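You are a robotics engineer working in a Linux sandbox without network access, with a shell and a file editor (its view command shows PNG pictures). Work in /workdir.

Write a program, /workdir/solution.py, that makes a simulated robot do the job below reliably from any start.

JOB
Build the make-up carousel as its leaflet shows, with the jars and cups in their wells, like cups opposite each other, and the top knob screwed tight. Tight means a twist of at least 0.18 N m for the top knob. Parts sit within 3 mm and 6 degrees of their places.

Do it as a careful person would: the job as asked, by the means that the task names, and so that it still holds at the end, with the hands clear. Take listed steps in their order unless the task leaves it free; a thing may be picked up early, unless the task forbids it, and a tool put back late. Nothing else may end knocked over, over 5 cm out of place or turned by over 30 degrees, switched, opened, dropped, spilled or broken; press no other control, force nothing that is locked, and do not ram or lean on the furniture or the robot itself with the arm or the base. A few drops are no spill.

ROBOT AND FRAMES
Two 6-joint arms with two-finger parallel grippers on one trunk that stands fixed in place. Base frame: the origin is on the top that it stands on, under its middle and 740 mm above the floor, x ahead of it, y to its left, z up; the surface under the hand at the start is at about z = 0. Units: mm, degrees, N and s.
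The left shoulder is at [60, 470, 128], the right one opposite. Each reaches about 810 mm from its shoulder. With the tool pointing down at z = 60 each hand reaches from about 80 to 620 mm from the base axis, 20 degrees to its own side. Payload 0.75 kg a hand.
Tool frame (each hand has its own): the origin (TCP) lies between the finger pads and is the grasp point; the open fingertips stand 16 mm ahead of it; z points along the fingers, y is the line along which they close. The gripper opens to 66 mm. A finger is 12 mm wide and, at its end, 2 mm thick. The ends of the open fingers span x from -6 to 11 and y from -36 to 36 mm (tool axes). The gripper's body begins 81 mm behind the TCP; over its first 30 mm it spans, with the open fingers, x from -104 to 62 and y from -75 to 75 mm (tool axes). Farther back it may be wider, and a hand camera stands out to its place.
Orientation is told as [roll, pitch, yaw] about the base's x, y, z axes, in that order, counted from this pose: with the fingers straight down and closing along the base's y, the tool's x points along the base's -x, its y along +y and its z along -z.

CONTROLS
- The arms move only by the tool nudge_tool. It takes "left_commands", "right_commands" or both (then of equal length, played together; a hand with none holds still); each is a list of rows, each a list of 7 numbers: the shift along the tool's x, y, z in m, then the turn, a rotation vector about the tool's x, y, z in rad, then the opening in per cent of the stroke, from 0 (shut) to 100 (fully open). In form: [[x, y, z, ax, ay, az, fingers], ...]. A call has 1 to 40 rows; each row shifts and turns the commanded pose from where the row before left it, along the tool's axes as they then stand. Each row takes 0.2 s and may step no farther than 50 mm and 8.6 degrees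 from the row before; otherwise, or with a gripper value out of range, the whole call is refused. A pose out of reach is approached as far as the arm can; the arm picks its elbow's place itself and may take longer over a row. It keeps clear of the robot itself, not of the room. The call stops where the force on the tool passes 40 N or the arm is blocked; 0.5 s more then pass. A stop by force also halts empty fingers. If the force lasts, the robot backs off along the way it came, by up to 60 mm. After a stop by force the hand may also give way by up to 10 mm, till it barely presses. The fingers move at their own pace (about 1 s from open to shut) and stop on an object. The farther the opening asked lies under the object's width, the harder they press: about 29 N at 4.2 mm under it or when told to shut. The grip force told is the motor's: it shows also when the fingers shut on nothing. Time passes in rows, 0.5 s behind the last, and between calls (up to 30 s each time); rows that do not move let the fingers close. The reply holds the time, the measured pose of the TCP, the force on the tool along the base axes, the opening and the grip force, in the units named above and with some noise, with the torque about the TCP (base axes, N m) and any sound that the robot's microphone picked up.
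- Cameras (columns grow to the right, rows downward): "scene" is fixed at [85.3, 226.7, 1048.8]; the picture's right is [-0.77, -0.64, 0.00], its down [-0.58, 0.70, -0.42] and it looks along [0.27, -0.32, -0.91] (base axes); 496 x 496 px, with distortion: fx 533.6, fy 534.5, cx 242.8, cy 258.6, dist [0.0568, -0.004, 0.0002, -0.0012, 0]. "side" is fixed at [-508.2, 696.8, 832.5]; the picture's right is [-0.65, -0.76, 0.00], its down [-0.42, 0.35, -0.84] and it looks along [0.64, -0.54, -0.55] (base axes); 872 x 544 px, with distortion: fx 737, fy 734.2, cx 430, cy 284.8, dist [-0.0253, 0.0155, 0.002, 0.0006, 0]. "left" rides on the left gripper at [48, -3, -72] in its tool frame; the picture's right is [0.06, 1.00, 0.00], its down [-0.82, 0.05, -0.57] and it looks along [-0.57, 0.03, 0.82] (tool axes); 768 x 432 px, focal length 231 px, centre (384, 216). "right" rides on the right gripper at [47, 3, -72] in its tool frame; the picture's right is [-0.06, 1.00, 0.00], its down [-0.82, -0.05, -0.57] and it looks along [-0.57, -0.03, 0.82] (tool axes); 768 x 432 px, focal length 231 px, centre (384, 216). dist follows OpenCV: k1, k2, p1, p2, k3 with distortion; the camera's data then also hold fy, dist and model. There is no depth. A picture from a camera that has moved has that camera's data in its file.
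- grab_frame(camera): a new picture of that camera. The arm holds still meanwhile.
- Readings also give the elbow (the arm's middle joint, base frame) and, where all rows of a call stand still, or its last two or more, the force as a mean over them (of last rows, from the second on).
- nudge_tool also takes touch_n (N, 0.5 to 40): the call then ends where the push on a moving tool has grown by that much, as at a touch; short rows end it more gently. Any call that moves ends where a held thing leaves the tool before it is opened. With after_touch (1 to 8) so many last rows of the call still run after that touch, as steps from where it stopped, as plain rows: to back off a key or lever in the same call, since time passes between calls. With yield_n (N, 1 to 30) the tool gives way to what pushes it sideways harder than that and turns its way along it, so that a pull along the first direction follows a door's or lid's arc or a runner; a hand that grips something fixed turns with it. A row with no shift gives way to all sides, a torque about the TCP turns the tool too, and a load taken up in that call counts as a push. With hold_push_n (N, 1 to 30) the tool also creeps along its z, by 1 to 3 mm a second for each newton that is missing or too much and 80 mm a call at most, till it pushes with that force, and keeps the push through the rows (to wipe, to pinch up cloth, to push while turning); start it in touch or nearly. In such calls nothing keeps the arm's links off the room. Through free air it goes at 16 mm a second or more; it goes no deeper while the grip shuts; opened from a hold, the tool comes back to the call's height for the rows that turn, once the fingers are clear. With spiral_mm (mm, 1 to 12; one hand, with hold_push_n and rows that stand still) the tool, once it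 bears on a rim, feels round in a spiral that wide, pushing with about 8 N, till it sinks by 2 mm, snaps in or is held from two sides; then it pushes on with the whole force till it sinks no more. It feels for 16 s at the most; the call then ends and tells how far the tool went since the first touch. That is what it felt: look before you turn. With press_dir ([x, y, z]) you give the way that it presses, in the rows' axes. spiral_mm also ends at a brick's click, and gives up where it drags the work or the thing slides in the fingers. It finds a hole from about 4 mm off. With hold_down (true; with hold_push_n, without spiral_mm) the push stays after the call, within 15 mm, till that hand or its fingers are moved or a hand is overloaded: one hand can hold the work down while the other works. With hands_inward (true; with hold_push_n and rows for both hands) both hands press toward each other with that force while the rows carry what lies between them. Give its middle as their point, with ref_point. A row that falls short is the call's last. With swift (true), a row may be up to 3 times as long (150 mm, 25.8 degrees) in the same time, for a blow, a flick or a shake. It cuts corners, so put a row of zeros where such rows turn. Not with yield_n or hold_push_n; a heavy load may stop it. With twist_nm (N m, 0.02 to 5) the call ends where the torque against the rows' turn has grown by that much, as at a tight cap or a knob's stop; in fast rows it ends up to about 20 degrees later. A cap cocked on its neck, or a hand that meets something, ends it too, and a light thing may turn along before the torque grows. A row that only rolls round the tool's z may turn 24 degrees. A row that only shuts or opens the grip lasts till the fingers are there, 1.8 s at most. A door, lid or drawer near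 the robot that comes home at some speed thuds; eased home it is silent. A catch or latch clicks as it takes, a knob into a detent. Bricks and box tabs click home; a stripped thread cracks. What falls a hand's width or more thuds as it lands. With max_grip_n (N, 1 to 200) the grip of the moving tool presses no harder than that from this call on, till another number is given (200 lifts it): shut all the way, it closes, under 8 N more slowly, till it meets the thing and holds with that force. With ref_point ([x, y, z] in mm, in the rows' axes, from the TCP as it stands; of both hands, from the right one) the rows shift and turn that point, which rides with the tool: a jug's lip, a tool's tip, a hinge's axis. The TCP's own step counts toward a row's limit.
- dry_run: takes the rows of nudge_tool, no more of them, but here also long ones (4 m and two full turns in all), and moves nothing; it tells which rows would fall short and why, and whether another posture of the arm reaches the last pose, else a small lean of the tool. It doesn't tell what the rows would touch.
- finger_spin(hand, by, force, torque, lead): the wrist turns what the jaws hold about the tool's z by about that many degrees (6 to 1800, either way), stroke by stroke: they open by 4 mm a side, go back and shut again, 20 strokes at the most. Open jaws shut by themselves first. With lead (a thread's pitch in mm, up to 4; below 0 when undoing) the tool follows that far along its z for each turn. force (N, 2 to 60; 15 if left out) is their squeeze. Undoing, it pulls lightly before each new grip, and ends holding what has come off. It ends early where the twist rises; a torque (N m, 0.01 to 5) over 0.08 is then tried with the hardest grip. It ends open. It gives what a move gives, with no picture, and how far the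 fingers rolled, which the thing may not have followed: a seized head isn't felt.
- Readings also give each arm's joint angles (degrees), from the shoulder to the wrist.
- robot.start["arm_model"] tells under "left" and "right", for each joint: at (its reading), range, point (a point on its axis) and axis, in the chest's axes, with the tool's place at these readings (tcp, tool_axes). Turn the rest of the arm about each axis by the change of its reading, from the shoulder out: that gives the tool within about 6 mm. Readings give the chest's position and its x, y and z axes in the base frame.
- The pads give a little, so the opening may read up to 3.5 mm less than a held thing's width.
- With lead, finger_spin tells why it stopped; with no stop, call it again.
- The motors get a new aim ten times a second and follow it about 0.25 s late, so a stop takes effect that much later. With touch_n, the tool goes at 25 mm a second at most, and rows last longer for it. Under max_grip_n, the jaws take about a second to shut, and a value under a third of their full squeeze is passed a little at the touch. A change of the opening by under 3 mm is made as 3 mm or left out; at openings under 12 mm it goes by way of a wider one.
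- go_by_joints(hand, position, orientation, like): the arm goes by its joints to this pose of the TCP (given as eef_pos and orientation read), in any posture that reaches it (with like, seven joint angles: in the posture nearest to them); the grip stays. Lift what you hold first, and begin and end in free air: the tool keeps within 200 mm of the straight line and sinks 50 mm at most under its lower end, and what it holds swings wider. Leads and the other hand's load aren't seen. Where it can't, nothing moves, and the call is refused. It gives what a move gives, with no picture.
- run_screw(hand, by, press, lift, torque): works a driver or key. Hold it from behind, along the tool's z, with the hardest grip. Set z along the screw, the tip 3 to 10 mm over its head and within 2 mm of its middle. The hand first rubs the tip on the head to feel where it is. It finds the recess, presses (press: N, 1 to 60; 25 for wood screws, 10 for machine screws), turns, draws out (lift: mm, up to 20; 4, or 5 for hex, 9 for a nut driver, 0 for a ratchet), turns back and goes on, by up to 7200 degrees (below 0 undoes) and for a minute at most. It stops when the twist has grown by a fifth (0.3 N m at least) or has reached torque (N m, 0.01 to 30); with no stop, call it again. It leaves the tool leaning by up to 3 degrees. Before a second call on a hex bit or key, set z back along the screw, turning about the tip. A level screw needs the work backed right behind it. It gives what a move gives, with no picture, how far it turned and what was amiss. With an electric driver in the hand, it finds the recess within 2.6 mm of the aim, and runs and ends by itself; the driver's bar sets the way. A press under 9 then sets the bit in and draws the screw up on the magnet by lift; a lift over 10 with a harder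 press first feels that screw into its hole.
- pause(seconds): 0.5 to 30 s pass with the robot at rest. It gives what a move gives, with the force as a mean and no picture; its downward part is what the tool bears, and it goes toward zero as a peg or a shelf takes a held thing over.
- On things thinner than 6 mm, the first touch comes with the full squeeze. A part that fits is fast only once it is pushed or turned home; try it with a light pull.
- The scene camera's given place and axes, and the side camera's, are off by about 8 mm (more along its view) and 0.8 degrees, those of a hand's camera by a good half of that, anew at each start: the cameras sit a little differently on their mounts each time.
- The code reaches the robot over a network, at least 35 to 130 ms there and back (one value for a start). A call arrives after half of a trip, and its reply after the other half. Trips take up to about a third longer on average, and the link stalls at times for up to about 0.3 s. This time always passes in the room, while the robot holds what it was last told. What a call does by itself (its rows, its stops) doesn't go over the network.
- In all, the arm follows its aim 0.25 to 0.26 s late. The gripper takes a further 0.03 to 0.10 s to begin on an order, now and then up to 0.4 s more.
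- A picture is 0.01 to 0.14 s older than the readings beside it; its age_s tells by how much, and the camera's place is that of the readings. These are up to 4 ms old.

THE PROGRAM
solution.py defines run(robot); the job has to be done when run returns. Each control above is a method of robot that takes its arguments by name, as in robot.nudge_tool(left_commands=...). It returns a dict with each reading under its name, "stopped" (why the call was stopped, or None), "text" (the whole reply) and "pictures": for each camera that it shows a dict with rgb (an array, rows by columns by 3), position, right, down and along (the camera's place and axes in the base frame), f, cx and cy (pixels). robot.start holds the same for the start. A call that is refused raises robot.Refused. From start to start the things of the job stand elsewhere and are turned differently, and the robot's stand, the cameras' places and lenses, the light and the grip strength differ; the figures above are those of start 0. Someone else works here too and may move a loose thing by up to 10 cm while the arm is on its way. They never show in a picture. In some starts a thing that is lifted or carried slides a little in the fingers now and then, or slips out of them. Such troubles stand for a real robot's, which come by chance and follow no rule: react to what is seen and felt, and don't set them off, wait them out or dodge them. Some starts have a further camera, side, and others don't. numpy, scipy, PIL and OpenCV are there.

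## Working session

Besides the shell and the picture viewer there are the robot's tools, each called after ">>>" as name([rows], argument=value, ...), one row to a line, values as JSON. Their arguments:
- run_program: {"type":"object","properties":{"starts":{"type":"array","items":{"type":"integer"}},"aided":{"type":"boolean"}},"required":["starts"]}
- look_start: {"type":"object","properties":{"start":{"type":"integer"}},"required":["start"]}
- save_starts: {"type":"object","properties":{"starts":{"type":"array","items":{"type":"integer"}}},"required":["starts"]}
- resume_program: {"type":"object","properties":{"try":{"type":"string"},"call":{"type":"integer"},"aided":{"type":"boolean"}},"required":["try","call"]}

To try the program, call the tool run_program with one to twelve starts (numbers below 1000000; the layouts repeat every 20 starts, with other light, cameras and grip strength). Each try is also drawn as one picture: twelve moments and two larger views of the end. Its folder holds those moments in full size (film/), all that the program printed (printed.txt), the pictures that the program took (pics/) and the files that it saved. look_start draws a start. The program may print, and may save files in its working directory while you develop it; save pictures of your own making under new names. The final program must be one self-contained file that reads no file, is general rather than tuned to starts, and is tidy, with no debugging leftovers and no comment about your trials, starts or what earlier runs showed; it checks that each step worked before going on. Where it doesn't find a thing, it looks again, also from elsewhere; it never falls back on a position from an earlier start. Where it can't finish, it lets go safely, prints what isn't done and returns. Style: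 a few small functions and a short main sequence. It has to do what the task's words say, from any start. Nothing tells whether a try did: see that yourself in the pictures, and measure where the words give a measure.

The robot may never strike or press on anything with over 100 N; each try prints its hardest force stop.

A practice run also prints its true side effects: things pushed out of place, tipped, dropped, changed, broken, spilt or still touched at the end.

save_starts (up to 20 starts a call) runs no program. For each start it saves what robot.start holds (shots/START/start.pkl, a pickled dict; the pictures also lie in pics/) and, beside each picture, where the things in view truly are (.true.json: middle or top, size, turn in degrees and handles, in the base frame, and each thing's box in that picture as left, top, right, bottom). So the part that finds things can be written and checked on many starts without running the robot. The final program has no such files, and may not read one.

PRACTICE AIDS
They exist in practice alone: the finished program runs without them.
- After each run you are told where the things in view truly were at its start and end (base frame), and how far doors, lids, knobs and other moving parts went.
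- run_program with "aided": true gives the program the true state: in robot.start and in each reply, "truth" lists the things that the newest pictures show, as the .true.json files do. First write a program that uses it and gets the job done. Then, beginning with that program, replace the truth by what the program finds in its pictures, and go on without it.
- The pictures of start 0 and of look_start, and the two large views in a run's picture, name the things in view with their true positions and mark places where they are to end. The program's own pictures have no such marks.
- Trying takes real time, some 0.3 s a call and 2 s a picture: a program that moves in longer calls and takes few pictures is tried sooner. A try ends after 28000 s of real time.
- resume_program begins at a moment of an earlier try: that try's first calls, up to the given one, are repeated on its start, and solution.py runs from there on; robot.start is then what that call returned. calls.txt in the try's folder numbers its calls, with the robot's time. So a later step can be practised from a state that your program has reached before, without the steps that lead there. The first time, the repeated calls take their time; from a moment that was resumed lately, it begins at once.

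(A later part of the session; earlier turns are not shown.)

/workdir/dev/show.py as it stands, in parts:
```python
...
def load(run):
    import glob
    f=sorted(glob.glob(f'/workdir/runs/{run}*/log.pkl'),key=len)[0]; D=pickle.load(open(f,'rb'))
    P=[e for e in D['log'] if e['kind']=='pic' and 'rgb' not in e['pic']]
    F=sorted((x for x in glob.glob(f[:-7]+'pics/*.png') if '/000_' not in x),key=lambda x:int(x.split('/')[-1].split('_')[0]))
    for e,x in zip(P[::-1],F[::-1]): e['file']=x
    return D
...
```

```bash
cd /workdir/dev; cat src/h_handle.py src/i_job.py
```

```text
# ---------------------------------------------------------------- handling a part

APPROACH = 45       # the height from which the hand comes down on a part


def gape(part, grasp):
    return np.clip(54, part.span(grasp) + 14, part.span(grasp) + 24)


def takes(bench, thing, leans):
    """The ways to take hold of the thing: score, arm and grasp (the tool's pose in the thing's frame)."""
    obstacles, ways = bench.obstacles(thing), []
    for arm, grasp in itertools.product(bench.arms, thing.part.grasps(leans)):
        cost = tilt(grasp @ DOWN) / 10 + norm(thing.pose[:3, 3] - arm.pivots[0]) / 500
        grasps, opening = [spin(turn) @ grasp for turn in thing.part.spins], gape(thing.part, grasp)
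        ways.append(best((ease(arm, [thing.pose @ grasp, raised(thing.pose @ grasp, APPROACH)], opening, obstacles) - cost, arm, grasp)
                         for grasp in grasps))
    return sorted(filter(None, ways), key=lambda way: -way[0])


def transfer(ways, part, paths, obstacles):
    """The best plan to take a part in one of the ways and bring it along one of the paths (lists of its poses):
    score, arm, grasp, the path's number and the part's turn about its own axis."""
    plan = None
    for score, arm, grasp in ways:
        if plan is None or plan[0] < score - 1:
            plan = best([plan] + [(score + ease(arm, [pose @ spin(turn) @ grasp for pose in path], part.span(grasp) + 6, obstacles),
                                   arm, grasp, number, turn) for number, path in enumerate(paths) for turn in part.turns])
    return plan


def sight(view, thing):
    """Measures anew where a thing rests; tells whether the view shows it there."""
    level = tilt(thing.pose) < 1 and not isinstance(thing.part, Disc)
    spread = [4, 4, .2 if thing.part is DIVIDER and level else 1.5] + ([.5, .5, 4] if level else [4, 4, 4])
    fit = best_fit([view], thing.part, thing.pose, spread)
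    if fit.support > .5 and fit.seen > .3:
        thing.pose = upright(fit.pose, fit.pose[2, 3]) if level else fit.pose
        return True
    return False


def hover(bench, arm, thing, grasp):
    """Takes the open hand over the thing and looks at it; tells whether its ends are as they were thought to be."""
    arm.opening = gape(thing.part, grasp)
    bench.reach(arm, raised(thing.pose @ grasp, APPROACH))
    view = arm.look()
    if not sight(view, thing):
        raise Trouble(f'the {thing.part.name} is no longer there')
    if thing.part.mouth and view.shows_reversed(thing):
        thing.pose = thing.pose @ thing.part.resting((0, 180, 0))
        return False
    return True


def pick(bench, arm, thing, grasp):
    """From over the thing, comes down on it, watching it, shuts the fingers on it and lifts it."""
    part = thing.part
    arm.move(raised(thing.pose @ grasp, 25), 20)
    arm.settle(raised(thing.pose @ grasp, 14), 1.2)
    if not sight(arm.look(), thing):
        raise Trouble(f'the {part.name} is no longer there')
    arm.move(thing.pose @ grasp, 5)
    arm.grip(0, part.squeeze)
    if not arm.grips(part.span(grasp)):
        raise Trouble(f'the fingers did not get the {part.name}')
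    arm.hold(thing, grasp)
    bench.loose.remove(thing)
    arm.move(raised(arm.pose, 25), 8)


def sight_held(arm):
    """Measures how the part sits in the fingers. Gives the view, less what the part hides."""
    view, guess = arm.look(), arm.pose @ arm.held
    fit = likeliest([best_fit([view], arm.part, raised(guess, -slide), [2, 2, 2, 3, 3, 3], [np.r_[3 * arm.pose[:3, 0], 0, 0, 0]])
                     for slide in (0, 4, 8, 12)], guess)
    if not arm.grips():
        raise Trouble(f'the {arm.part.name} has slipped')
    if fit.support > .5:
        arm.held = inv(arm.pose) @ fit.pose
    view.cover(carried(arm.pose @ arm.held, arm.part.surface()))
    return view


def release(arm, rise):
    """Lets go and lifts the hand. Gives the thing as it was left."""
    thing = Thing(arm.part, arm.pose @ arm.held)
    arm.grip(arm.width + 9)
    arm.hold(None)
    arm.move(raised(arm.pose, rise), 15)
    return thing


def set_down(bench, arm, goal):
    """Puts what the arm holds on the table."""
    bench.reach(arm, raised(goal, 12) @ inv(arm.held))
    sight_held(arm)
    arm.move(raised(goal, 5) @ inv(arm.held), 4)
    arm.press = arm.part.weight
    arm.move(raised(goal, -1.5) @ inv(arm.held), 3)
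    arm.press = 0
    thing = release(arm, APPROACH + 10)
    thing.pose = frame((*(thing.pose - goal)[:2, 3], 0)) @ goal
    bench.loose.append(thing)
    if not sight(arm.look(), thing):
        raise Trouble(f'the {thing.part.name} does not rest where it was put')


def open_places(bench, part, but):
    """A few roomy places, well apart, to put the part down on; those midway between the arms come first."""
    places, space = bench.spots(part, part.radius + 25, but)
    chosen, midway = [], (abs(places[:, :2] - [335, 0]) < [50, 6]).all(1)
    for place in places[np.argsort(norm(places - [340, 0, 0], axis=1) / 8 - np.minimum(space, part.radius + 60) - 40 * midway)]:
        if len(chosen) < 8 and all(norm(place - other) > 60 for other in chosen):
            chosen.append(place)
    return [frame(place) for place in chosen]


def onto_table(bench, thing, ways):
    """The best arm, grasp and goal to put the thing on an open place, or None: upright if a hand can do that, if possible
    where both hands reach it; else on its side, if possible so that it can be stood up from there."""
    def hands(goal, leans):
        return len({arm for score, arm, _ in takes(bench, Thing(part, goal), leans) if score > -10})

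    part, places = thing.part, open_places(bench, thing.part, thing)
    standing = [place @ spin(yaw) for place in places for yaw in range(0, part.turns[1], 45)]
    lying = [place @ part.resting((0, 90, 0), yaw) for place in places for yaw in range(0, 360, 45) if tilt(thing.pose) > 30]
    shared, handy = (goal for goal in standing if hands(goal, part.leans) == 2), (goal for goal in lying if hands(goal, (-45, 45)))
    for goals in map(list, (shared, standing, handy, lying)):
        if plan := transfer(ways, part, [[goal, raised(goal, APPROACH)] for goal in goals], bench.obstacles(thing)):
            _, arm, grasp, number, turn = plan
            return arm, grasp, goals[number] @ spin(turn)


def rearrange(bench, thing):
    """Moves a thing that cannot be built in from where it is; if no hand can get at it, one of its neighbours instead."""
    def distance(other):
        return -1 if other is thing else norm(other.surface() - thing.middle(), axis=1).min()

    for other in sorted(bench.loose, key=distance):
        if distance(other) < 100 and (plan := onto_table(bench, other, takes(bench, other, range(-150, 151, 15)))):
            arm, grasp, goal = plan
            if hover(bench, arm, other, grasp):
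                pick(bench, arm, other, grasp)
                set_down(bench, arm, goal)
            return
    raise Trouble(f'no hand can get at the {thing.part.name}')


# ---------------------------------------------------------------- the steps of the leaflet

SITE = (160, 3)         # where both arms reach all round the carousel
PRESS = 3               # a part is aimed this much under its seat
TIGHT = 2.2             # degrees by which the wrist trails its command at a twist of 0.3 N m


def heights(*values):
    return [frame((0, 0, value)) for value in values]


def around(radius, first, count):
    return [spin(first + 360 / count * i) @ frame((radius, 0, 4)) for i in range(count)]


def descent(entry, end=-PRESS):
    """The way onto the post or into a well that begins this high over the seat."""
    return heights(entry + 5, max(entry - 11, end), end)


# A divider goes in outer end first; the ring slides the last of its way, as the post meets the hand; the knob gets a first turn.
SLOTTING = [frame((0, 0, up), (0, pitch, 0)) for up, pitch in ((29, 14), (17, 14), (11, 9), (4, 3), (-PRESS, 0))]
STROKE = [spin(0), spin(-85), spin(-170)]
# The parts in their order, their seats on the uppermost disc so far, and the way into a seat.
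LEAFLET = [(RING, heights(14), descent(152, 64)),
           (LARGE, heights(24), descent(142, 0)),
           (DIVIDER, around(49.7, 0, 4), SLOTTING),
           (JAR, around(56, 45, 4), descent(5.4)),
           (SLEEVE, heights(62), descent(80)),
           (SMALL, heights(78), descent(64)),
           (TALL, around(43, 45, 2), descent(6.3)),
           (LOW, around(43, 135, 2), descent(6.3)),
           (COLLAR, heights(42), descent(22)),
           (KNOB, heights(58), heights(11) + [raised(turn, -PRESS) for turn in STROKE])]


def loose_one(bench, part):
    """The nearest such part; after failures, one of the others."""
    things = sorted((thing for thing in bench.loose if thing.part is part), key=lambda thing: norm(thing.pose[:2, 3] - SITE))
    if not things:
        raise Trouble(f'no {part.name} is to be seen')
    return things[bench.failures // 2 % len(things)]


def haul(foot, places, arm, grasp):
    """The foot's pose on the first of the places to which the arm can bring it."""
    q = arm.solve(foot.pose @ grasp)
    least = q[1] if arm.torques(q, FOOT.weight)[1] > STRENGTH else BACKMOST
    swing = bearing(foot.pose[:3, 0]) - bearing(foot.pose[:3, 3] - arm.pivots[0])
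    for place, turn in itertools.product(places, (0, 40, -40, 80, -80)):
        goal = frame(place, (0, 0, swing + turn + bearing(place - arm.pivots[0])))
        if (posture := arm.solve(goal @ grasp)) is not None and posture[1] >= least:
            return goal
    return foot.pose


def stand_foot(bench):
    """Takes the foot as near as an arm can to a place with room for the whole carousel; once it is there, books it."""
    bench.loose, bench.built = bench.loose + bench.built[:1], []
    foot = loose_one(bench, FOOT)
    bench.site = min(bench.spots(FOOT, LARGE.radius + 5, foot)[0], key=lambda place: norm(place[:2] - SITE))
    if norm(bench.site - foot.pose[:3, 3]) < 15:
        bench.built.append(Thing(FOOT, upright(foot.pose, bench.site[2])))
        return bench.loose.remove(foot)
    places = sorted(bench.spots(FOOT, FOOT.radius + 10, foot)[0], key=lambda place: norm(place - bench.site))[:150]
    plans = [(score, arm, grasp, haul(foot, places, arm, grasp)) for score, arm, grasp in takes(bench, foot, (0, 12, 24))]
    plan = best((score - norm(goal[:3, 3] - bench.site) / 4, arm, grasp, goal) for score, arm, grasp, goal in plans)
    if plan is None:
        raise Trouble('no hand can get at the foot')
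    _, arm, grasp, goal = plan
    hover(bench, arm, foot, grasp)
    pick(bench, arm, foot, grasp)
    set_down(bench, arm, goal)


def turning(bench, thing, grasp, turns):
    """The best arm and grasp to take a built thing through these turns, after their score."""
    obstacles, opening = bench.obstacles(thing), thing.part.width + 12
    tools = [[thing.pose @ turn @ spin(start) @ grasp for turn in turns] for start in range(0, 360, 10)]
    plan = best((ease(arm, way + [raised(way[-1], APPROACH)], opening, obstacles), arm, inv(thing.pose) @ way[0])
                for arm in bench.arms for way in tools)
    if plan is None:
        raise Trouble(f'no hand can turn the {thing.part.name}')
    return plan


def turn_tier(bench, angle):
    tier = bench.base
    _, arm, grasp = turning(bench, tier, *tier.part.grasps([0]), [spin(0), spin(angle / 2), spin(angle)])
    arm.opening = tier.part.width + 14
    bench.reach(arm, raised(tier.pose @ grasp, 100))
    if not bench.sight_base(arm.look()):
        raise Trouble('the carousel is no longer there')
    arm.move(raised(tier.pose @ grasp, 25), 20)
    arm.settle(raised(tier.pose @ grasp, 15), 1)
    arm.move(tier.pose @ grasp, 5)
    arm.grip(0)
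    bench.shift(tier.pose @ spin(angle), bench.upper())
    arm.move(tier.pose @ grasp)
    arm.grip(tier.part.width + 12)
    arm.move(raised(arm.pose, 100), 15)
    if not bench.sight_base(arm.look()):
        raise Trouble('the tier did not turn as meant')


def plan_seating(bench, thing, seats, way):
    """The best plan to bring the thing into one of the seats; the large tier is turned if that brings a seat to hand."""
    ways, base, plans = takes(bench, thing, thing.part.leans), bench.base.pose, []
    for angle in (0, 45, -45, 90, -90) if ways and thing.part in (DIVIDER, JAR) else [0]:
        bench.shift(base @ spin(angle), bench.upper())
        plan = transfer(ways, thing.part, [[bench.base.pose @ seat @ step for step in way] for seat in seats], bench.obstacles(thing))
        bench.shift(base, bench.upper())
        plans.append(plan and (plan[0] - 4 * (angle != 0), angle, *plan[1:]))
        if plan and plan[0] > ways[0][0] - 5:
            break
    return best(plans)


def insert(bench, arm, seat, way, turn):
    """Takes the held part along the way into its seat; where it is held up, it is lifted and tried a little aside."""
    def tool(step):
        return bench.base.pose @ seat @ step @ spin(turn) @ inv(arm.held)

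    def lower(steps):
        for step in steps:
            arm.move(tool(step), 3 if norm(gap(tool(step), arm.pose)[:3]) < 25 else 7)
            if gap(arm.pose, tool(step))[2] > 7:
                break
        return gap(arm.pose, tool(steps[-1]))[2] < PRESS + min(way[0][2, 3] / 3.4, 9)

    bench.reach(arm, raised(tool(way[0]), 7))
    for aside in (0, 0), (0, 0), (1.5, 0), (-1.5, 0), (0, 1.5), (0, -1.5):
        if not bench.sight_base(sight_held(arm)) and not isinstance(arm.part, Disc):
            raise Trouble('the carousel is no longer there')
        steps = [frame((*aside, 0)) @ step for step in way]
        arm.settle(tool(steps[0]), .5)
        if lower(steps[1:]):
            return
        arm.move(raised(tool(steps[0]), 7), 6)
    raise Trouble(f'the {arm.part.name} does not go into its place')


def book(bench, thing, seats):
    """Books the thing as built in if it is in one of the seats; tells whether it is."""
    for seat in seats:
        miss = gap(thing.pose, bench.base.pose @ seat)
        if norm(miss[:2]) < 3 and miss[2] < 3 and tilt(thing.pose) < 6:
            bench.built.append(Thing(thing.part, upright(thing.pose, thing.pose[2, 3] - miss[2])))
            return True
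    return False


def check_seat(bench, arm, part, seat):
    """Looks from two sides whether the part is in its seat, and books it as built in or as loose."""
    views = [arm.look()]
    if not isinstance(part, Disc):
        bench.sight_base(views[0])
    for turn in 35, -70:
        arm.move(raised(nudged(arm.pose, turn * YAW), max(0, 170 - arm.pose[2, 3])))
        views.append(arm.look())
        fit = best_fit(views, part, bench.base.pose @ seat, [2, 2, 3, 5, 5, 4])
        if fit.support > .5 and book(bench, Thing(part, fit.pose), [seat]):
            return
    if fit.support < .5:
        raise Trouble(f'the {part.name} is not in its place')
    bench.loose.append(Thing(part, fit.pose))


def build_in(bench, part, seats, way):
    """Fetches one such part and puts it into a free one of the seats, or does what has to come before that."""
    def off_axis(thing):
        return norm(thing.surface()[:, :2] - bench.base.pose[:2, 3], axis=1).min()

    seats = [seat for seat in seats if all(norm((bench.base.pose @ seat - thing.pose)[:3, 3]) > 6 for thing in bench.built)]
    thing = loose_one(bench, part)
    if book(bench, thing, seats):
        return bench.loose.remove(thing)
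    for other in bench.loose:
        if part is LARGE and other is not thing and off_axis(other) < part.radius + 2:
            return rearrange(bench, other)
    plan = plan_seating(bench, thing, seats, way)
    if plan is None or plan[0] < -25:
        return rearrange(bench, thing)
    _, angle, arm, grasp, number, turn = plan
    if angle:
        turn_tier(bench, angle)
    if isinstance(part, Disc) and off_axis(thing) > 30:
        bench.reach(arm, bench.base.pose @ seats[number] @ way[0] @ spin(turn) @ grasp)
        if not bench.sight_base(arm.look()):
            raise Trouble('the carousel is no longer there')
    if hover(bench, arm, thing, grasp):
        pick(bench, arm, thing, grasp)
        insert(bench, arm, seats[number], way, turn)
        release(arm, max(55, (way[0] - way[-1])[2, 3] + 10))
        check_seat(bench, arm, part, seats[number])


def advance(bench, count):
    """Works on till the build has that many parts. A foot that has been pushed aside is brought back while it is light."""
    for _ in range(12):
        if not bench.built or len(bench.built) < 3 and norm(bench.built[0].pose[:3, 3] - bench.site) > 25:
            stand_foot(bench)
        else:
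            build_in(bench, *next(step for step in LEAFLET if lacks(bench.built, step[0])))
        if len(bench.built) >= count:
            return
    raise Trouble('the build does not get on')


def stroke(arm, tool, press):
    """Grips the knob, turns it clockwise while bearing down so that the foot stays, and lets go.
    Gives the most by which the wrist trailed, a measure of the twist."""
    arm.settle(tool, 1)
    arm.synchronise(arm.aim)
    arm.grip(0)
    if not arm.grips(KNOB.width):
        raise Trouble('the fingers did not get the top knob')
    q, arm.press = arm.q, press
    roll = np.eye(6)[5] * -np.sign(arm.chain(q)[1][5, 5])
    command, turned, end, most = arm.slack(q)[0], 0, 165, 0
    while turned < end and most < TIGHT:
        angles = turned + (np.array([5, 10, 15]) if most < .8 else np.array([4]))
        arm.play([command + roll * angle for angle in (*angles, angles[-1], angles[-1])])
        turned = angles[-1]
        most = max(most, turned + (command - arm.q) @ roll)
        if most > 1.2:
            end = min(end, turned + 60)
    arm.press = 0
    arm.play([arm.slack(np.where(roll, arm.q, q))[0]] * 3)
    arm.grip(KNOB.width + 10)
    return most


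def tighten(bench):
    """Screws the knob down stroke by stroke, till it sits on the collar and bears the twist."""
    knob, hard = bench.built[-1], 0
    _, arm, grasp = turning(bench, knob, pointing((0, 0, 20), 0), STROKE)
    arm.opening = KNOB.width + 10
    bench.reach(arm, raised(knob.pose @ grasp, APPROACH))
    bench.sight_base(arm.look())
    for _ in range(24):
        if not sight(arm.look(), knob):
            raise Trouble('the top knob is not on the post')
        lag = stroke(arm, knob.pose @ grasp, 7 + 2 * hard)
        hard += lag > 1.2
        if lag >= TIGHT or hard > 2:
            break
    arm.move(raised(arm.pose, APPROACH), 15)
    view = arm.look()
    if lag < .8 * TIGHT or not (bench.sight_base(view) and sight(view, knob)) or (knob.pose - bench.base.pose)[2, 3] > 53.5:
        raise Trouble('the top knob is not tight')


# ---------------------------------------------------------------- the job

def let_go(bench):
    """Puts down whatever is held, and takes both hands clear."""
    for arm in bench.arms:
        arm.press = 0
        arm.synchronise()
        if arm.part and arm.grips():
            plan = onto_table(bench, Thing(arm.part, arm.source), [(0, arm, inv(arm.held))])
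            set_down(bench, arm, plan[2] if plan else arm.source)
        if arm.opening == 0:
            arm.grip(arm.width + 12)
            arm.hold(None)
    for arm in sorted(bench.arms, key=lambda arm: abs(arm.pose[1, 3])):
        bench.park(arm)


def persist(bench, step, *details):
    """Does a step; when it fails, clears the hands, looks the table over and tries it another way."""
    for bench.failures in range(8):
        try:
            if bench.failures or len(bench.loose + bench.built) < COUNT:
                let_go(bench)
                survey(bench, np.roll([0, 45, -45], bench.failures // 2))
            step(bench, *details)
            for arm in bench.arms:
                arm.shunned.clear()
            return
        except Trouble as trouble:
            print(f'Trouble: {trouble}.')
            for arm in bench.arms:
                arm.shunned.append(arm.pose)
    raise Trouble


def run(robot):
    bench = Bench(robot)
    try:
        for count in range(COUNT):
            persist(bench, advance, count + 1)
        persist(bench, tighten)
        print('The carousel is built and its knob is tight.')
    except Trouble:
        print('Not done:', *(f'{part.name},' for part in PARTS if lacks(bench.built, part)), 'tightening the knob.')
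    for _ in range(3):
        with contextlib.suppress(Trouble):
            return let_go(bench)
```

```bash
cd /workdir/dev; cat dbg.py; cat off.py; cat pv.py; ls ../runs | tail -15; ls ../runs/032_start101 | head
```

```text
import pickle, json, time, traceback
np.set_printoptions(suppress=True,precision=1,linewidth=200)
TWIST=[0]; LOG=[]; TAG=['']; CALLS=[0]; CHECK=[]; NOTES=[]; CLOCK=[0]; FITS=[]
def fmt(x):
    if isinstance(x,(float,np.floating)): return '%.2f'%x
    if isinstance(x,np.ndarray): return '['+' '.join('%.1f'%v for v in x.ravel())+']'
    return str(x)
def say(*a): print(*map(fmt,a),flush=True)
def note(*a): NOTES.append('%d#%d '%(CLOCK[0],CALLS[0])+' '.join(map(fmt,a))); say('!!',NOTES[-1])
class Counted:
    def __init__(s,robot): s.robot=robot; s.start=robot.start; s.Refused=robot.Refused
    def __getattr__(s,n):
        def call(**k):
            CALLS[0]+=1; r=getattr(s.robot,n)(**k); CLOCK[0]=r.get('time',CLOCK[0])
            for l in r.get('text','').split('\n'):
                if any(w in l.lower() for w in ('sound','thud','click','crack')): note('heard',TAG[0],l[:90])
            return r
        return call
def snap(self):
    r=self.robot.grab_frame(camera=self.side); pic=r['pictures'][self.side]
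    LOG.append(dict(kind='pic',side=self.side,tag=TAG[0],pic={k:v for k,v in pic.items() if k!='rgb'},call=CALLS[0],q=self.q,width=self.width,errors=self.errors.copy(),white=self.white.copy(),part=self.part and self.part.name,held=self.held,time=self.reply['time'],truth=r.get('truth'),fits=[]))
    v=View(self,pic); v.entry=LOG[-1]; return v
Arm.look=snap
def truth(start,name):
    out={}
    for c in ['scene','side','left','right']:
        try: d=json.load(open(f'/workdir/shots/{start%20}/pics/000_{c}.true.json'))
        except Exception: continue
        for t in d['things']:
            if t['name']==name: out[tuple(t['centre'])]=t
    return list(out.values())
class Fake:
    def __init__(s,start): s.start=start
    def go_by_joints(s,**k): return s.start
    class Refused(Exception): pass
def wrap(name,owner=None):
    def deco(g):
        f=getattr(owner,name) if owner else globals()[name]
        h=lambda *a,**k: g(f,*a,**k)
        setattr(owner,name,h) if owner else globals().__setitem__(name,h)
    return deco
@wrap('play',Arm)
def _(f,self,commands,**k):
    q0=self.q
    try: f(self,commands,**k)
    finally: TWIST[0]=max(TWIST[0],abs(self.reply[self.side+'_ft_torque'][2])) if TAG[0]=='stroke' else 0; LOG.append(dict(kind='move',side=self.side,tag=TAG[0],call=CALLS[0],q0=q0,commands=np.array(commands),q=self.q,time=self.reply['time'],part=self.part and self.part.name,width=self.width,force=self.reply[self.side+'_contact_force']))
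@wrap('__init__',Fit)
def _(f,self,views,part,guess,*a,**k):
    f(self,views,part,guess,*a,**k); self.guess=guess; FITS[:]=[self]
@wrap('best_fit')
def _(f,views,part,guess,*a,**k):
    r=f(views,part,guess,*a,**k); r.guess=guess; FITS[:]=[r]; return r
@wrap('likeliest')
def _(f,fits,guess):
    r=f(fits,guess); r.guess=guess; FITS[:]=[r]; return r
def told(what):
    r=FITS[0]; say('  ',what,'#%d'%getattr(r.view,'entry',{}).get('call',0),gap(r.pose,r.guess),r.support,r.seen)
    if hasattr(r.view,'entry'): r.view.entry['fits'].append(dict(what=what,part=r.part.name,guess=r.guess,pose=r.pose,support=r.support,seen=r.seen))
@wrap('sight')
def _(f,*a): r=f(*a); told('sight'); return r
@wrap('sight_base',Bench)
def _(f,*a): r=f(*a); told('base'); return r
@wrap('sight_held')
def _(f,arm):
    r=f(arm); told('held %.1f'%arm.width); d=gap(FITS[0].pose,FITS[0].guess)
    if norm(d[:3])>2.5 or norm(d[3:])>5 or FITS[0].support<.5: note('held',arm.part.name,d,FITS[0].support)
    return r
@wrap('check_seat')
def _(f,*a):
    n=len(a[0].built)
    try: f(*a)
    finally: told('seated')
    if len(a[0].built)==n: note('misplaced',a[2].name,gap(FITS[0].pose,FITS[0].guess))
@wrap('settle',Arm)
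def _(f,arm,goal,within):
    n=CALLS[0]; f(arm,goal,within); say('   settle',CALLS[0]-n,gap(arm.pose,goal)[:3])
@wrap('move',Arm)
def _(f,arm,goal,pace=30):
    f(arm,goal,pace)
    if pace<8 and pace!=6: say('   move',gap(arm.pose,goal)[:3],np.array(arm.reply[arm.side+'_contact_force']))
@wrap('grip',Arm)
def _(f,arm,opening,*a):
    f(arm,opening,*a)
    if not opening: say('   grip',arm.width,arm.reply[arm.side+'_grasp_force'])
@wrap('hover')
def _(f,bench,arm,thing,grasp):
    TAG[0]='pick '+thing.part.name; t=thing.pose@grasp; say(' pick',thing.part.name,arm.side,thing.pose[:3,3],'tilt',tilt(thing.pose),'lean',tilt(grasp@DOWN),'yaw',bearing(-t[:,0]),'t',CLOCK[0]); r=f(bench,arm,thing,grasp)
    if not r: note('reversed',thing.part.name,tilt(thing.pose))
    return r
@wrap('pick')
def _(f,bench,arm,thing,grasp):
    f(bench,arm,thing,grasp); TAG[0]='carry '+thing.part.name
@wrap('insert')
def _(f,bench,arm,seat,way,turn):
    part=arm.part; TAG[0]='insert '+part.name; t=bench.base.pose@seat@spin(turn)@inv(arm.held); say(' insert',(bench.base.pose@seat)[:3,3],'yaw',bearing(-t[:,0])); n=len(LOG)
    try: f(bench,arm,seat,way,turn)
    finally:
        n=sum(e['kind']=='pic' for e in LOG[n:])
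        if n>1: note(part.name,'x%d'%n)
    TAG[0]='placed '+part.name
@wrap('plan_seating')
def _(f,bench,thing,*a):
    t=time.process_time(); r=f(bench,thing,*a); say(' plan',thing.part.name,r and r[0],r and r[1],'cpu',time.process_time()-t); return r
@wrap('turn_tier')
def _(f,bench,angle): TAG[0]='turn'; say(' turn',angle); f(bench,angle)
@wrap('rearrange')
def _(f,bench,thing): note('rearrange',thing.part.name,thing.pose[:3,3],tilt(thing.pose)); f(bench,thing)
@wrap('set_down')
def _(f,bench,arm,goal): TAG[0]='set down'; say(' set down',goal[:3,3]); return f(bench,arm,goal)
@wrap('stroke')
def _(f,*a): TAG[0]='stroke'; r=f(*a); say(' stroke',r,a[1][2,3],'ft',TWIST[0]); TWIST[0]=0; return r
@wrap('calibrate')
def _(f,arms,S):
    r=f(arms,S); say('calibrated',len(S),r[1])
    for e in LOG:
        if e['kind']=='pic': e['errors']=arms[e['side']=='right'].errors
    return r
@wrap('survey')
def _(f,bench,yaws):
    TAG[0]='survey'; n=len(LOG); f(bench,yaws); n=sum(e['kind']=='pic' for e in LOG[n:])
    say('survey',n,'pictures',*bench.mat,*['%s(%d,%d,%.0f%s)'%(t.part.name.split()[-1 if t.part in(KNOB,SLEEVE,FOOT,RING,JAR) else 0][:3],*t.pose[:3,3],'/%d'%tilt(t.pose) if tilt(t.pose)>1 else '') for t in bench.loose])
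    if len(bench.loose+bench.built)<19 or n not in (14,26): note('survey',n,'lacks',*[p.name for p in PARTS if p.count>sum(t.part is p for t in bench.loose+bench.built)])
@wrap('__init__',Trouble)
def _(f,self,*a):
    f(self,*a)
    if a: note(TAG[0]+':',a[0][:110])
def state(b): return dict(call=CALLS[0],site=b.site,mat=b.mat,fixtures=b.fixtures,loose=[(t.part.name,t.pose) for t in b.loose],built=[(t.part.name,t.pose) for t in b.built],arms=[{k:np.copy(getattr(a,k)) for k in ('errors','bias','white','opening')} for a in b.arms])
NAMED={p.name:p for p in PARTS}
def restore(b,S):
    b.site=S.get('site'); b.mat,b.fixtures=S['mat'],S['fixtures']; b.loose,b.built=([Thing(NAMED[n],p) for n,p in S[k]] for k in ('loose','built'))
    for a,d in zip(b.arms,S['arms']): a.__dict__.update(d)
RESUME=None
@wrap('persist')
def _(f,bench,step,*a):
    CHECK.append(state(bench))
    if RESUME and len(CHECK)<=RESUME[1]: return
    if RESUME and len(CHECK)==RESUME[1]+1:
        restore(bench,RESUME[0]['check'][RESUME[1]]); CALLS[0]=RESUME[0]['check'][RESUME[1]]['call']; CHECK[:]=RESUME[0]['check'][:RESUME[1]+1]
        for arm in bench.arms: arm.robot=RESUME[2]; arm.read(RESUME[2].start); arm.synchronise()
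    say('STEP',len(CHECK)-1,'call',CALLS[0],'t',CLOCK[0]); return f(bench,step,*a)
def resume(run_name,step):
    global RESUME
    RESUME=[pickle.load(open(f'/workdir/runs/{run_name}/log.pkl','rb')),step]
@wrap('run')
def _(f,robot):
    robot=Counted(robot); start=robot.start
    if RESUME: RESUME.append(robot); start=RESUME[0]['start']; robot=Fake(start)
    try: f(robot)
    except Exception: traceback.print_exc(limit=-6,file=__import__('sys').stdout)
    finally:
        pickle.dump(dict(per=14,start=start,log=LOG,check=CHECK,notes=NOTES),open('log.pkl','wb'))
        print('\n'*3+'.'*1200+'\nSUMMARY t',CLOCK[0],'cpu',round(time.process_time()),'steps',len(CHECK)); print('\n'.join(NOTES)[-1500:])
"""offline use of the sources"""
import glob
from scipy.optimize import least_squares
from show import load,grid,zoom
for f in sorted(glob.glob('/workdir/dev/src/*.py')): exec(compile(open(f).read(),f,'exec'))
exec(open('/workdir/dev/dbg.py').read())
def arms_of(start): return {s:Arm(Fake(start),s) for s in ('left','right')}
def view_of(arms,e,errors=True):
    if "rgb" not in e["pic"]: e=dict(e,pic=dict(e["pic"],rgb=cv2.imread(e["file"])[...,::-1]))
    if "white" in e: arms[e["side"]].white=e["white"]
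    a=arms[e['side']]; a.q=e['q']; a.width=e.get('width',e.get('w'))
    if errors and 'errors' in e and len(e['errors'])==len(a.errors): a.errors=e['errors']
    return View(a,e['pic'])
def draw(v,items=(),c=None,half=None,s=1,mask=True,gain=1):
    im=np.clip(v.rgb*gain,0,255).astype(np.uint8)
    if c is None: c,half=(384,216),(384,216)
    elif len(c)==3: c=v.project(np.array(c,float))
    hx,hy=(half,half) if np.isscalar(half) else half
    if mask: im[cv2.morphologyEx(v.free,cv2.MORPH_GRADIENT,np.ones((2,2)))>0]=(0,255,0)
    im=zoom(im,c,half,s)
    for (o,T),col in zip(items,itertools.cycle([(255,0,0),(0,255,255),(255,255,0),(255,0,255)])):
        for u in (v.project(carried(T,o[:,:3]))-[c[0]-hx,c[1]-hy])*s:
            if abs(u).max()<5000: cv2.circle(im,tuple(int(x) for x in np.round(u*8)),7,col,-1,cv2.LINE_AA,3)
    return im
class Kinematic:
    """robot stand-in: follows commands exactly, shows the start pictures"""
    class Refused(Exception): pass
    def __init__(s,n):
        s.start=pickle.load(open(f'/workdir/shots/{n}/start.pkl','rb')); s.r=dict(s.start); s.a=arms_of(s.start); s.T={k:a.reading for k,a in s.a.items()}; s.q={k:a.q for k,a in s.a.items()}; s.calls=0
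    def put(s,k,T):
        a=s.a[k]; a.limits=np.array(s.start['arm_model'][k]['range'])[JOINTS].T; q=a.nearest(T,s.q[k])
        if norm(gap(T,a.chain(q)[0]))>1: print('cannot follow',k,T[:3,3],q)
        s.T[k]=T; s.q[k]=q; q=q+(q-a.slack(q)[0]); T=a.chain(q)[0]
        s.r=dict(s.r); s.r[k+'_eef_pos']=T[:3,3]; s.r[k+'_orientation']=Rotation.from_matrix((T@DOWN)[:3,:3]).as_euler('xyz',degrees=True); s.r[k+'_joint angles']=list(np.insert(q,2,0))
    def go_by_joints(s,hand,position,orientation,like):
        s.put(hand,frame(position,Rotation.from_euler('xyz',orientation,degrees=True).as_rotvec(degrees=True))@DOWN); return s.r
    def nudge_tool(s,left_commands=None,right_commands=None,**kw):
        s.calls+=1
        for k,rows in (('left',left_commands),('right',right_commands)):
            for r in rows or []:
                assert norm(r[:3])<.05 and np.degrees(norm(r[3:6]))<8.6 or not any(r[:5]) and abs(np.degrees(r[5]))<24,r
                s.put(k,s.T[k]@frame(np.array(r[:3])*1000,np.degrees(r[3:6]))); s.r['time']+=.2
        s.r['time']+=.5
        for k,rows in (('left',left_commands),('right',right_commands)):
            if rows: s.r[k+'_grip_width']=rows[-1][6]*.66
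        return s.r
    def finger_spin(s,**k): return dict(s.r,stopped='x',text='')
    def grab_frame(s,camera): return dict(pictures={camera:s.start['pictures'][camera]})
def measure(V,model,x,reaches=(6,4,2,1.5,1.5),faint=.03):
    """multi-view fit of model(x)->outline in world coordinates"""
    x=np.array(x,float); I=np.eye(4)
    for reach in reaches:
        O=model(x); obs=[]
        for v in V:
            n,d,st=v.edges(O,I,reach); ok=st>faint; obs.append((v,ok,n[ok],(v.project(O[:,:3])+d[:,None]*n)[ok]))
        def res(x):
            O=model(x); return np.concatenate([((v.project(O[ok,:3])-m)*n).sum(1) for v,ok,n,m in obs])
        o=least_squares(res,x,loss='cauchy',f_scale=max(.3,reach/5)); x=o.x
    return x,np.median(abs(o.fun)).round(2),len(o.fun)
def line(a,b,sign,count=12):
    a,b=np.array(a,float),np.array(b,float); t=(np.arange(count)+.5)/count
    return np.c_[a+t[:,None]*(b-a),np.tile((b-a)/norm(b-a),(count,1)),np.full(count,sign)]
def mosaic(V,z=20,res=.8,xr=(60,600),yr=(-560,520)):
    X,Y=np.meshgrid(np.arange(xr[1],xr[0],-res),np.arange(yr[1],yr[0],-res),indexing='ij'); P=np.stack([X,Y,X*0+z],-1)
    best=np.zeros(X.shape); out=np.zeros(P.shape,np.uint8)
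    for v in V:
        u=v.project(P); d=P-v.pose[:3,3]; w=(-d[...,2]/norm(d,axis=2))**3/norm(d,axis=2)*v.shows(u); m=w>best
        out[m]=np.clip(v.sample(u),0,255)[m]; best=np.maximum(best,w)
    for x in range(100,xr[1],100): out[int((xr[1]-x)/res),::6]=(255,0,0); cv2.putText(out,str(x),(0,int((xr[1]-x)/res)),0,.4,(255,255,0))
    for y in range(-500,yr[1],100): out[::6,int((yr[1]-y)/res)]=(255,0,0); cv2.putText(out,str(y),(int((yr[1]-y)/res),12),0,.4,(255,255,0))
    return out
"""pv.py run call[:half[:scale]] ...: pictures with the logged fits (red: fit, cyan: guess)"""
import sys
from off import *
def pv(run,calls,half=(130,100),s=3,cols=2,outl=True):
    D=load(run); A=arms_of(D['start']); ims=[]
    for c in calls:
        e=[e for e in D['log'] if e['kind']=='pic' and e['call']==c][0]; v=view_of(A,e); items=[]
        for f in e['fits'][-1:]:
            p=NAMED[f['part']]
            items+=[(p.outline(carried(inv(T),v.pose[:3,3])),T) for T in (f['pose'],f['guess'])]
        ctr=Thing(p,f['pose']).middle() if e['fits'] else None
        ims.append(draw(v,items*outl,ctr,half,s,mask=False) if ctr is not None and half else draw(v,items*outl,mask=False))
    grid(ims,cols,labels=calls)
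if __name__=='__main__':
    a=sys.argv; pv(a[1],[int(x) for x in a[2].split(',')],*[eval(x) for x in a[3:]])
031_start33
031_start4
031_start46
032_start100
032_start101
032_start102
032_start103
032_start104
032_start105
032_start106
032_start107
032_start108
032_start109
032_start110
032_start111
calls.txt
film
film.png
log.pkl
pics
printed.txt
solution.py
```

```bash
cd /workdir/dev; sed -n 95,215p ../runs/032_start101/printed.txt | cut -c1-200
```

```text
   sight #241 [0.5 -1.0 -0.0 -0.2 0.1 0.1] 0.86 1.00
   move [-0.3 -0.6 -0.8] [-1.2 0.3 -0.6]
   grip 2.90 33.60
 insert [138.1 -40.5 28.0] yaw 59.99
   held 2.9 #248 [0.9 1.4 1.7 -1.3 1.1 0.1] 0.97 0.36
   base #248 [0.9 1.2 0.0 0.1 -0.0 -0.3] 0.75 0.51
   settle 7 [0.5 1.3 -0.7]
   move [-0.8 0.4 -0.7] [0.5 1.0 -1.2]
   move [-0.8 0.1 -0.7] [0.1 -1.9 -0.6]
   move [-0.9 0.0 0.2] [0.8 -1.5 -0.3]
   move [-1.5 1.1 4.0] [-1.9 -4.6 3.0]
   base #262 [-0.7 -0.2 -0.3 0.1 -0.1 -1.0] 0.85 0.49
   seated #262 [-0.9 -1.1 1.3 -2.5 1.5 0.8] 0.88 1.00
STEP 6 call 264 t 561.70
 plan divider -8.18 90 cpu 0.46
 turn 90
   base #268 [-0.4 0.2 -0.4 -0.0 -0.0 0.3] 0.84 0.81
   settle 1 [0.4 0.4 0.6]
   move [0.6 0.6 1.5] [-0.6 0.2 0.2]
   grip 25.00 33.20
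   base #276 [0.1 0.3 -0.1 -0.0 -0.0 0.2] 0.87 0.81
 pick divider right [499.6 -433.6 11.0] tilt 0.00 lean 20.00 yaw 90.20 t 587.80
   sight #280 [0.7 -0.8 0.0 0.2 0.1 -0.0] 0.97 1.00
   settle 1 [-0.1 0.4 -1.1]
   sight #283 [0.3 -0.4 0.0 0.3 0.1 0.1] 0.90 1.00
   move [0.4 -0.9 -0.7] [1.3 0.3 -1.2]
   grip 2.90 33.10
 insert [137.4 -38.7 28.0] yaw 59.03
   held 2.9 #290 [0.4 0.5 -0.9 1.0 -1.4 0.1] 0.63 0.52
   base #290 [0.7 0.5 -0.0 -0.0 0.0 0.2] 0.75 0.44
   settle 7 [0.4 0.0 1.0]
   move [0.4 0.3 2.7] [-0.3 -1.5 -0.2]
   move [-2.9 -1.1 -0.5] [-0.7 -2.5 0.5]
   move [-7.6 -0.9 1.6] [-2.0 -7.1 3.4]
   move [-6.9 3.3 7.4] [-4.1 -6.5 8.8]
   base #304 [2.4 5.4 0.2 0.1 -0.0 -5.6] 0.84 0.45
   seated #304 [1.4 -0.4 2.0 1.1 -0.6 0.5] 0.51 0.93
STEP 7 call 306 t 648.20
 plan powder jar -8.00 0 cpu 7.40
 pick powder jar left [288.8 44.0 8.0] tilt 0.00 lean 24.00 yaw 0.08 t 648.20
   sight #313 [0.7 -0.1 -1.9 -0.0 0.0 -0.0] 0.90 1.00
   settle 1 [-0.5 0.2 1.9]
   sight #316 [-0.1 0.3 -1.1 -0.0 0.0 -0.0] 0.96 1.00
   move [-0.5 -0.4 2.1] [-2.3 0.9 -0.3]
   grip 32.00 19.60
 insert [221.3 18.3 28.0] yaw 8.58
   held 32.0 #323 [0.1 0.1 0.2 -0.1 -0.2 -0.0] 0.90 0.65
   base #323 [1.0 -1.9 -0.5 -0.1 0.1 0.1] 0.89 0.41
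   settle 2 [-0.1 -0.5 0.7]
   move [-0.0 -0.4 -0.4] [0.8 1.0 -0.6]
   move [-0.7 0.8 0.3] [-1.0 1.0 -0.5]
   base #330 [-0.4 -0.0 -0.6 -0.1 0.0 1.4] 0.79 0.66
   seated #330 [0.1 -0.4 0.7 1.1 0.5 0.0] 0.77 1.00
STEP 8 call 332 t 703.00
 plan powder jar -7.83 0 cpu 4.73
 pick powder jar right [279.2 109.9 8.0] tilt 0.00 lean 24.00 yaw 40.00 t 703.00
   sight #339 [-0.8 0.4 -0.5 -0.0 0.0 -0.0] 0.81 1.00
   settle 4 [0.6 0.1 -2.3]
   sight #345 [0.5 0.9 0.3 0.1 -0.2 -0.0] 0.91 1.00
   move [-0.3 0.5 -0.0] [0.7 4.2 -1.1]
   grip 32.00 17.80
 insert [176.5 -47.2 28.0] yaw 100.56
   held 32.0 #352 [0.2 -0.3 0.2 0.2 0.4 0.0] 0.97 0.68
   base #352 [-0.7 2.3 0.2 0.1 -0.0 -0.5] 0.57 0.28
   settle 1 [-0.1 0.5 -1.0]
   move [0.8 0.6 2.8] [-0.2 -0.5 -0.4]
   move [0.7 0.4 2.3] [-0.1 -0.5 1.5]
   base #358 [-0.6 -0.3 0.1 0.0 0.1 1.1] 0.66 0.57
   seated #358 [0.1 0.0 0.3 -0.6 0.0 -0.0] 0.90 1.00
STEP 9 call 360 t 761.60
 plan powder jar -8.07 0 cpu 2.82
 pick powder jar left [278.9 174.7 8.0] tilt 0.00 lean 24.00 yaw -20.01 t 761.60
   sight #367 [1.0 -0.1 -0.9 0.0 0.1 0.0] 0.85 1.00
   settle 2 [0.3 -0.3 1.3]
   sight #371 [0.5 -0.3 -0.0 -0.0 -0.1 0.0] 0.91 1.00
   move [0.1 -1.5 -0.4] [-0.3 1.3 -0.6]
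   grip 32.00 17.60
 insert [154.7 65.0 28.0] yaw -79.29
   held 32.0 #378 [0.1 0.4 0.6 -0.3 -0.1 0.0] 1.00 0.67
   base #378 [-0.5 -0.4 -0.3 -0.2 0.1 7.8] 0.39 0.27
   settle 4 [0.2 0.2 -0.3]
   move [1.7 -4.6 7.2] [0.1 -0.1 5.6]
   held 32.0 #385 [0.0 -0.1 0.1 -0.3 -0.2 0.0] 0.94 0.67
   base #385 [1.8 -3.3 -0.5 -0.1 0.1 2.3] 0.67 0.24
   settle 2 [-0.3 -0.5 -0.4]
   move [1.3 -5.9 7.3] [-0.1 1.4 7.3]
   held 32.0 #390 [0.1 -0.0 -0.1 0.1 -0.4 0.0] 0.95 0.68
   base #390 [0.5 -0.1 -0.5 -0.2 -0.1 -9.4] 0.71 0.27
   settle 4 [0.1 -0.4 0.5]
   move [0.7 -2.2 1.9] [-0.5 2.5 2.0]
   move [0.7 -2.2 1.9] [-1.2 3.1 2.9]
!! 835#396 powder jar x3
   base #399 [0.0 0.1 -0.7 0.0 -0.0 -0.2] 0.75 0.34
   seated #399 [-0.1 -0.2 -0.4 0.8 0.2 -0.0] 0.94 0.99
STEP 10 call 401 t 842.90
 plan powder jar -11.97 -90 cpu 1.04
 turn -90
   base #408 [-1.0 1.8 -0.1 -0.1 -0.1 -0.4] 0.89 0.50
   settle 5 [0.1 -0.2 3.8]
   move [0.2 0.3 0.9] [0.5 2.0 -1.0]
   grip 25.00 33.40
   base #420 [-1.0 -0.0 -0.3 -0.1 -0.0 0.7] 0.94 0.45
 pick powder jar left [288.2 323.9 8.0] tilt 0.00 lean 24.00 yaw 80.00 t 886.80
   sight #427 [0.5 -1.0 -0.9 -0.3 0.1 0.0] 0.77 1.00
   settle 3 [-0.4 -0.3 -0.1]
   sight #432 [0.1 0.1 0.2 0.1 -0.1 0.0] 0.82 1.00
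   move [-0.0 0.1 0.1] [-0.7 1.2 -0.4]
   grip 32.00 18.30
 insert [153.6 62.8 28.0] yaw -78.14
   held 32.0 #439 [0.2 0.3 0.2 -0.1 -0.3 0.0] 0.98 0.68
   base #439 [1.7 -1.8 -0.4 -0.1 -0.0 0.3] 0.72 0.24
   settle 4 [0.2 0.0 0.3]
   move [0.6 -0.9 4.9] [-1.5 9.7 10.9]
   move [0.8 -0.9 4.9] [-1.2 6.6 8.2]
   base #448 [0.1 -0.1 -0.7 0.0 -0.0 -1.6] 0.73 0.30
   seated #448 [-1.4 0.6 -0.6 0.7 0.1 0.0] 0.94 0.91
STEP 11 call 450 t 947.20
 plan spacer sleeve -12.59 0 cpu 0.65
 pick spacer sleeve left [408.7 324.4 8.0] tilt 0.00 lean 24.00 yaw -80.00 t 947.20
   sight #454 [1.4 -0.1 -0.5 0.0 0.0 0.0] 1.00 1.00
   settle 1 [0.4 -0.5 0.2]
```

```bash
cd /workdir/dev; python - <<'E'
from off import *
D=load('032_start101')
print([ (e['call'],e['tag']) for e in D['log'] if e['kind']=='pic' and 270<e['call']<460])
E
python pv.py 032_start101 290,304,306,323 '(130,100)' 3 2 False
```

```text
[(276, 'turn'), (280, 'pick divider'), (283, 'pick divider'), (290, 'insert divider'), (304, 'placed divider'), (306, 'placed divider'), (313, 'pick powder jar'), (316, 'pick powder jar'), (323, 'insert powder jar'), (330, 'placed powder jar'), (332, 'placed powder jar'), (339, 'pick powder jar'), (345, 'pick powder jar'), (352, 'insert powder jar'), (358, 'placed powder jar'), (360, 'placed powder jar'), (367, 'pick powder jar'), (371, 'pick powder jar'), (378, 'insert powder jar'), (385, 'insert powder jar'), (390, 'insert powder jar'), (399, 'placed powder jar'), (401, 'placed powder jar'), (408, 'turn'), (420, 'turn'), (427, 'pick powder jar'), (432, 'pick powder jar'), (439, 'insert powder jar'), (448, 'placed powder jar'), (450, 'placed powder jar'), (454, 'pick spacer sleeve'), (457, 'pick spacer sleeve')]
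```

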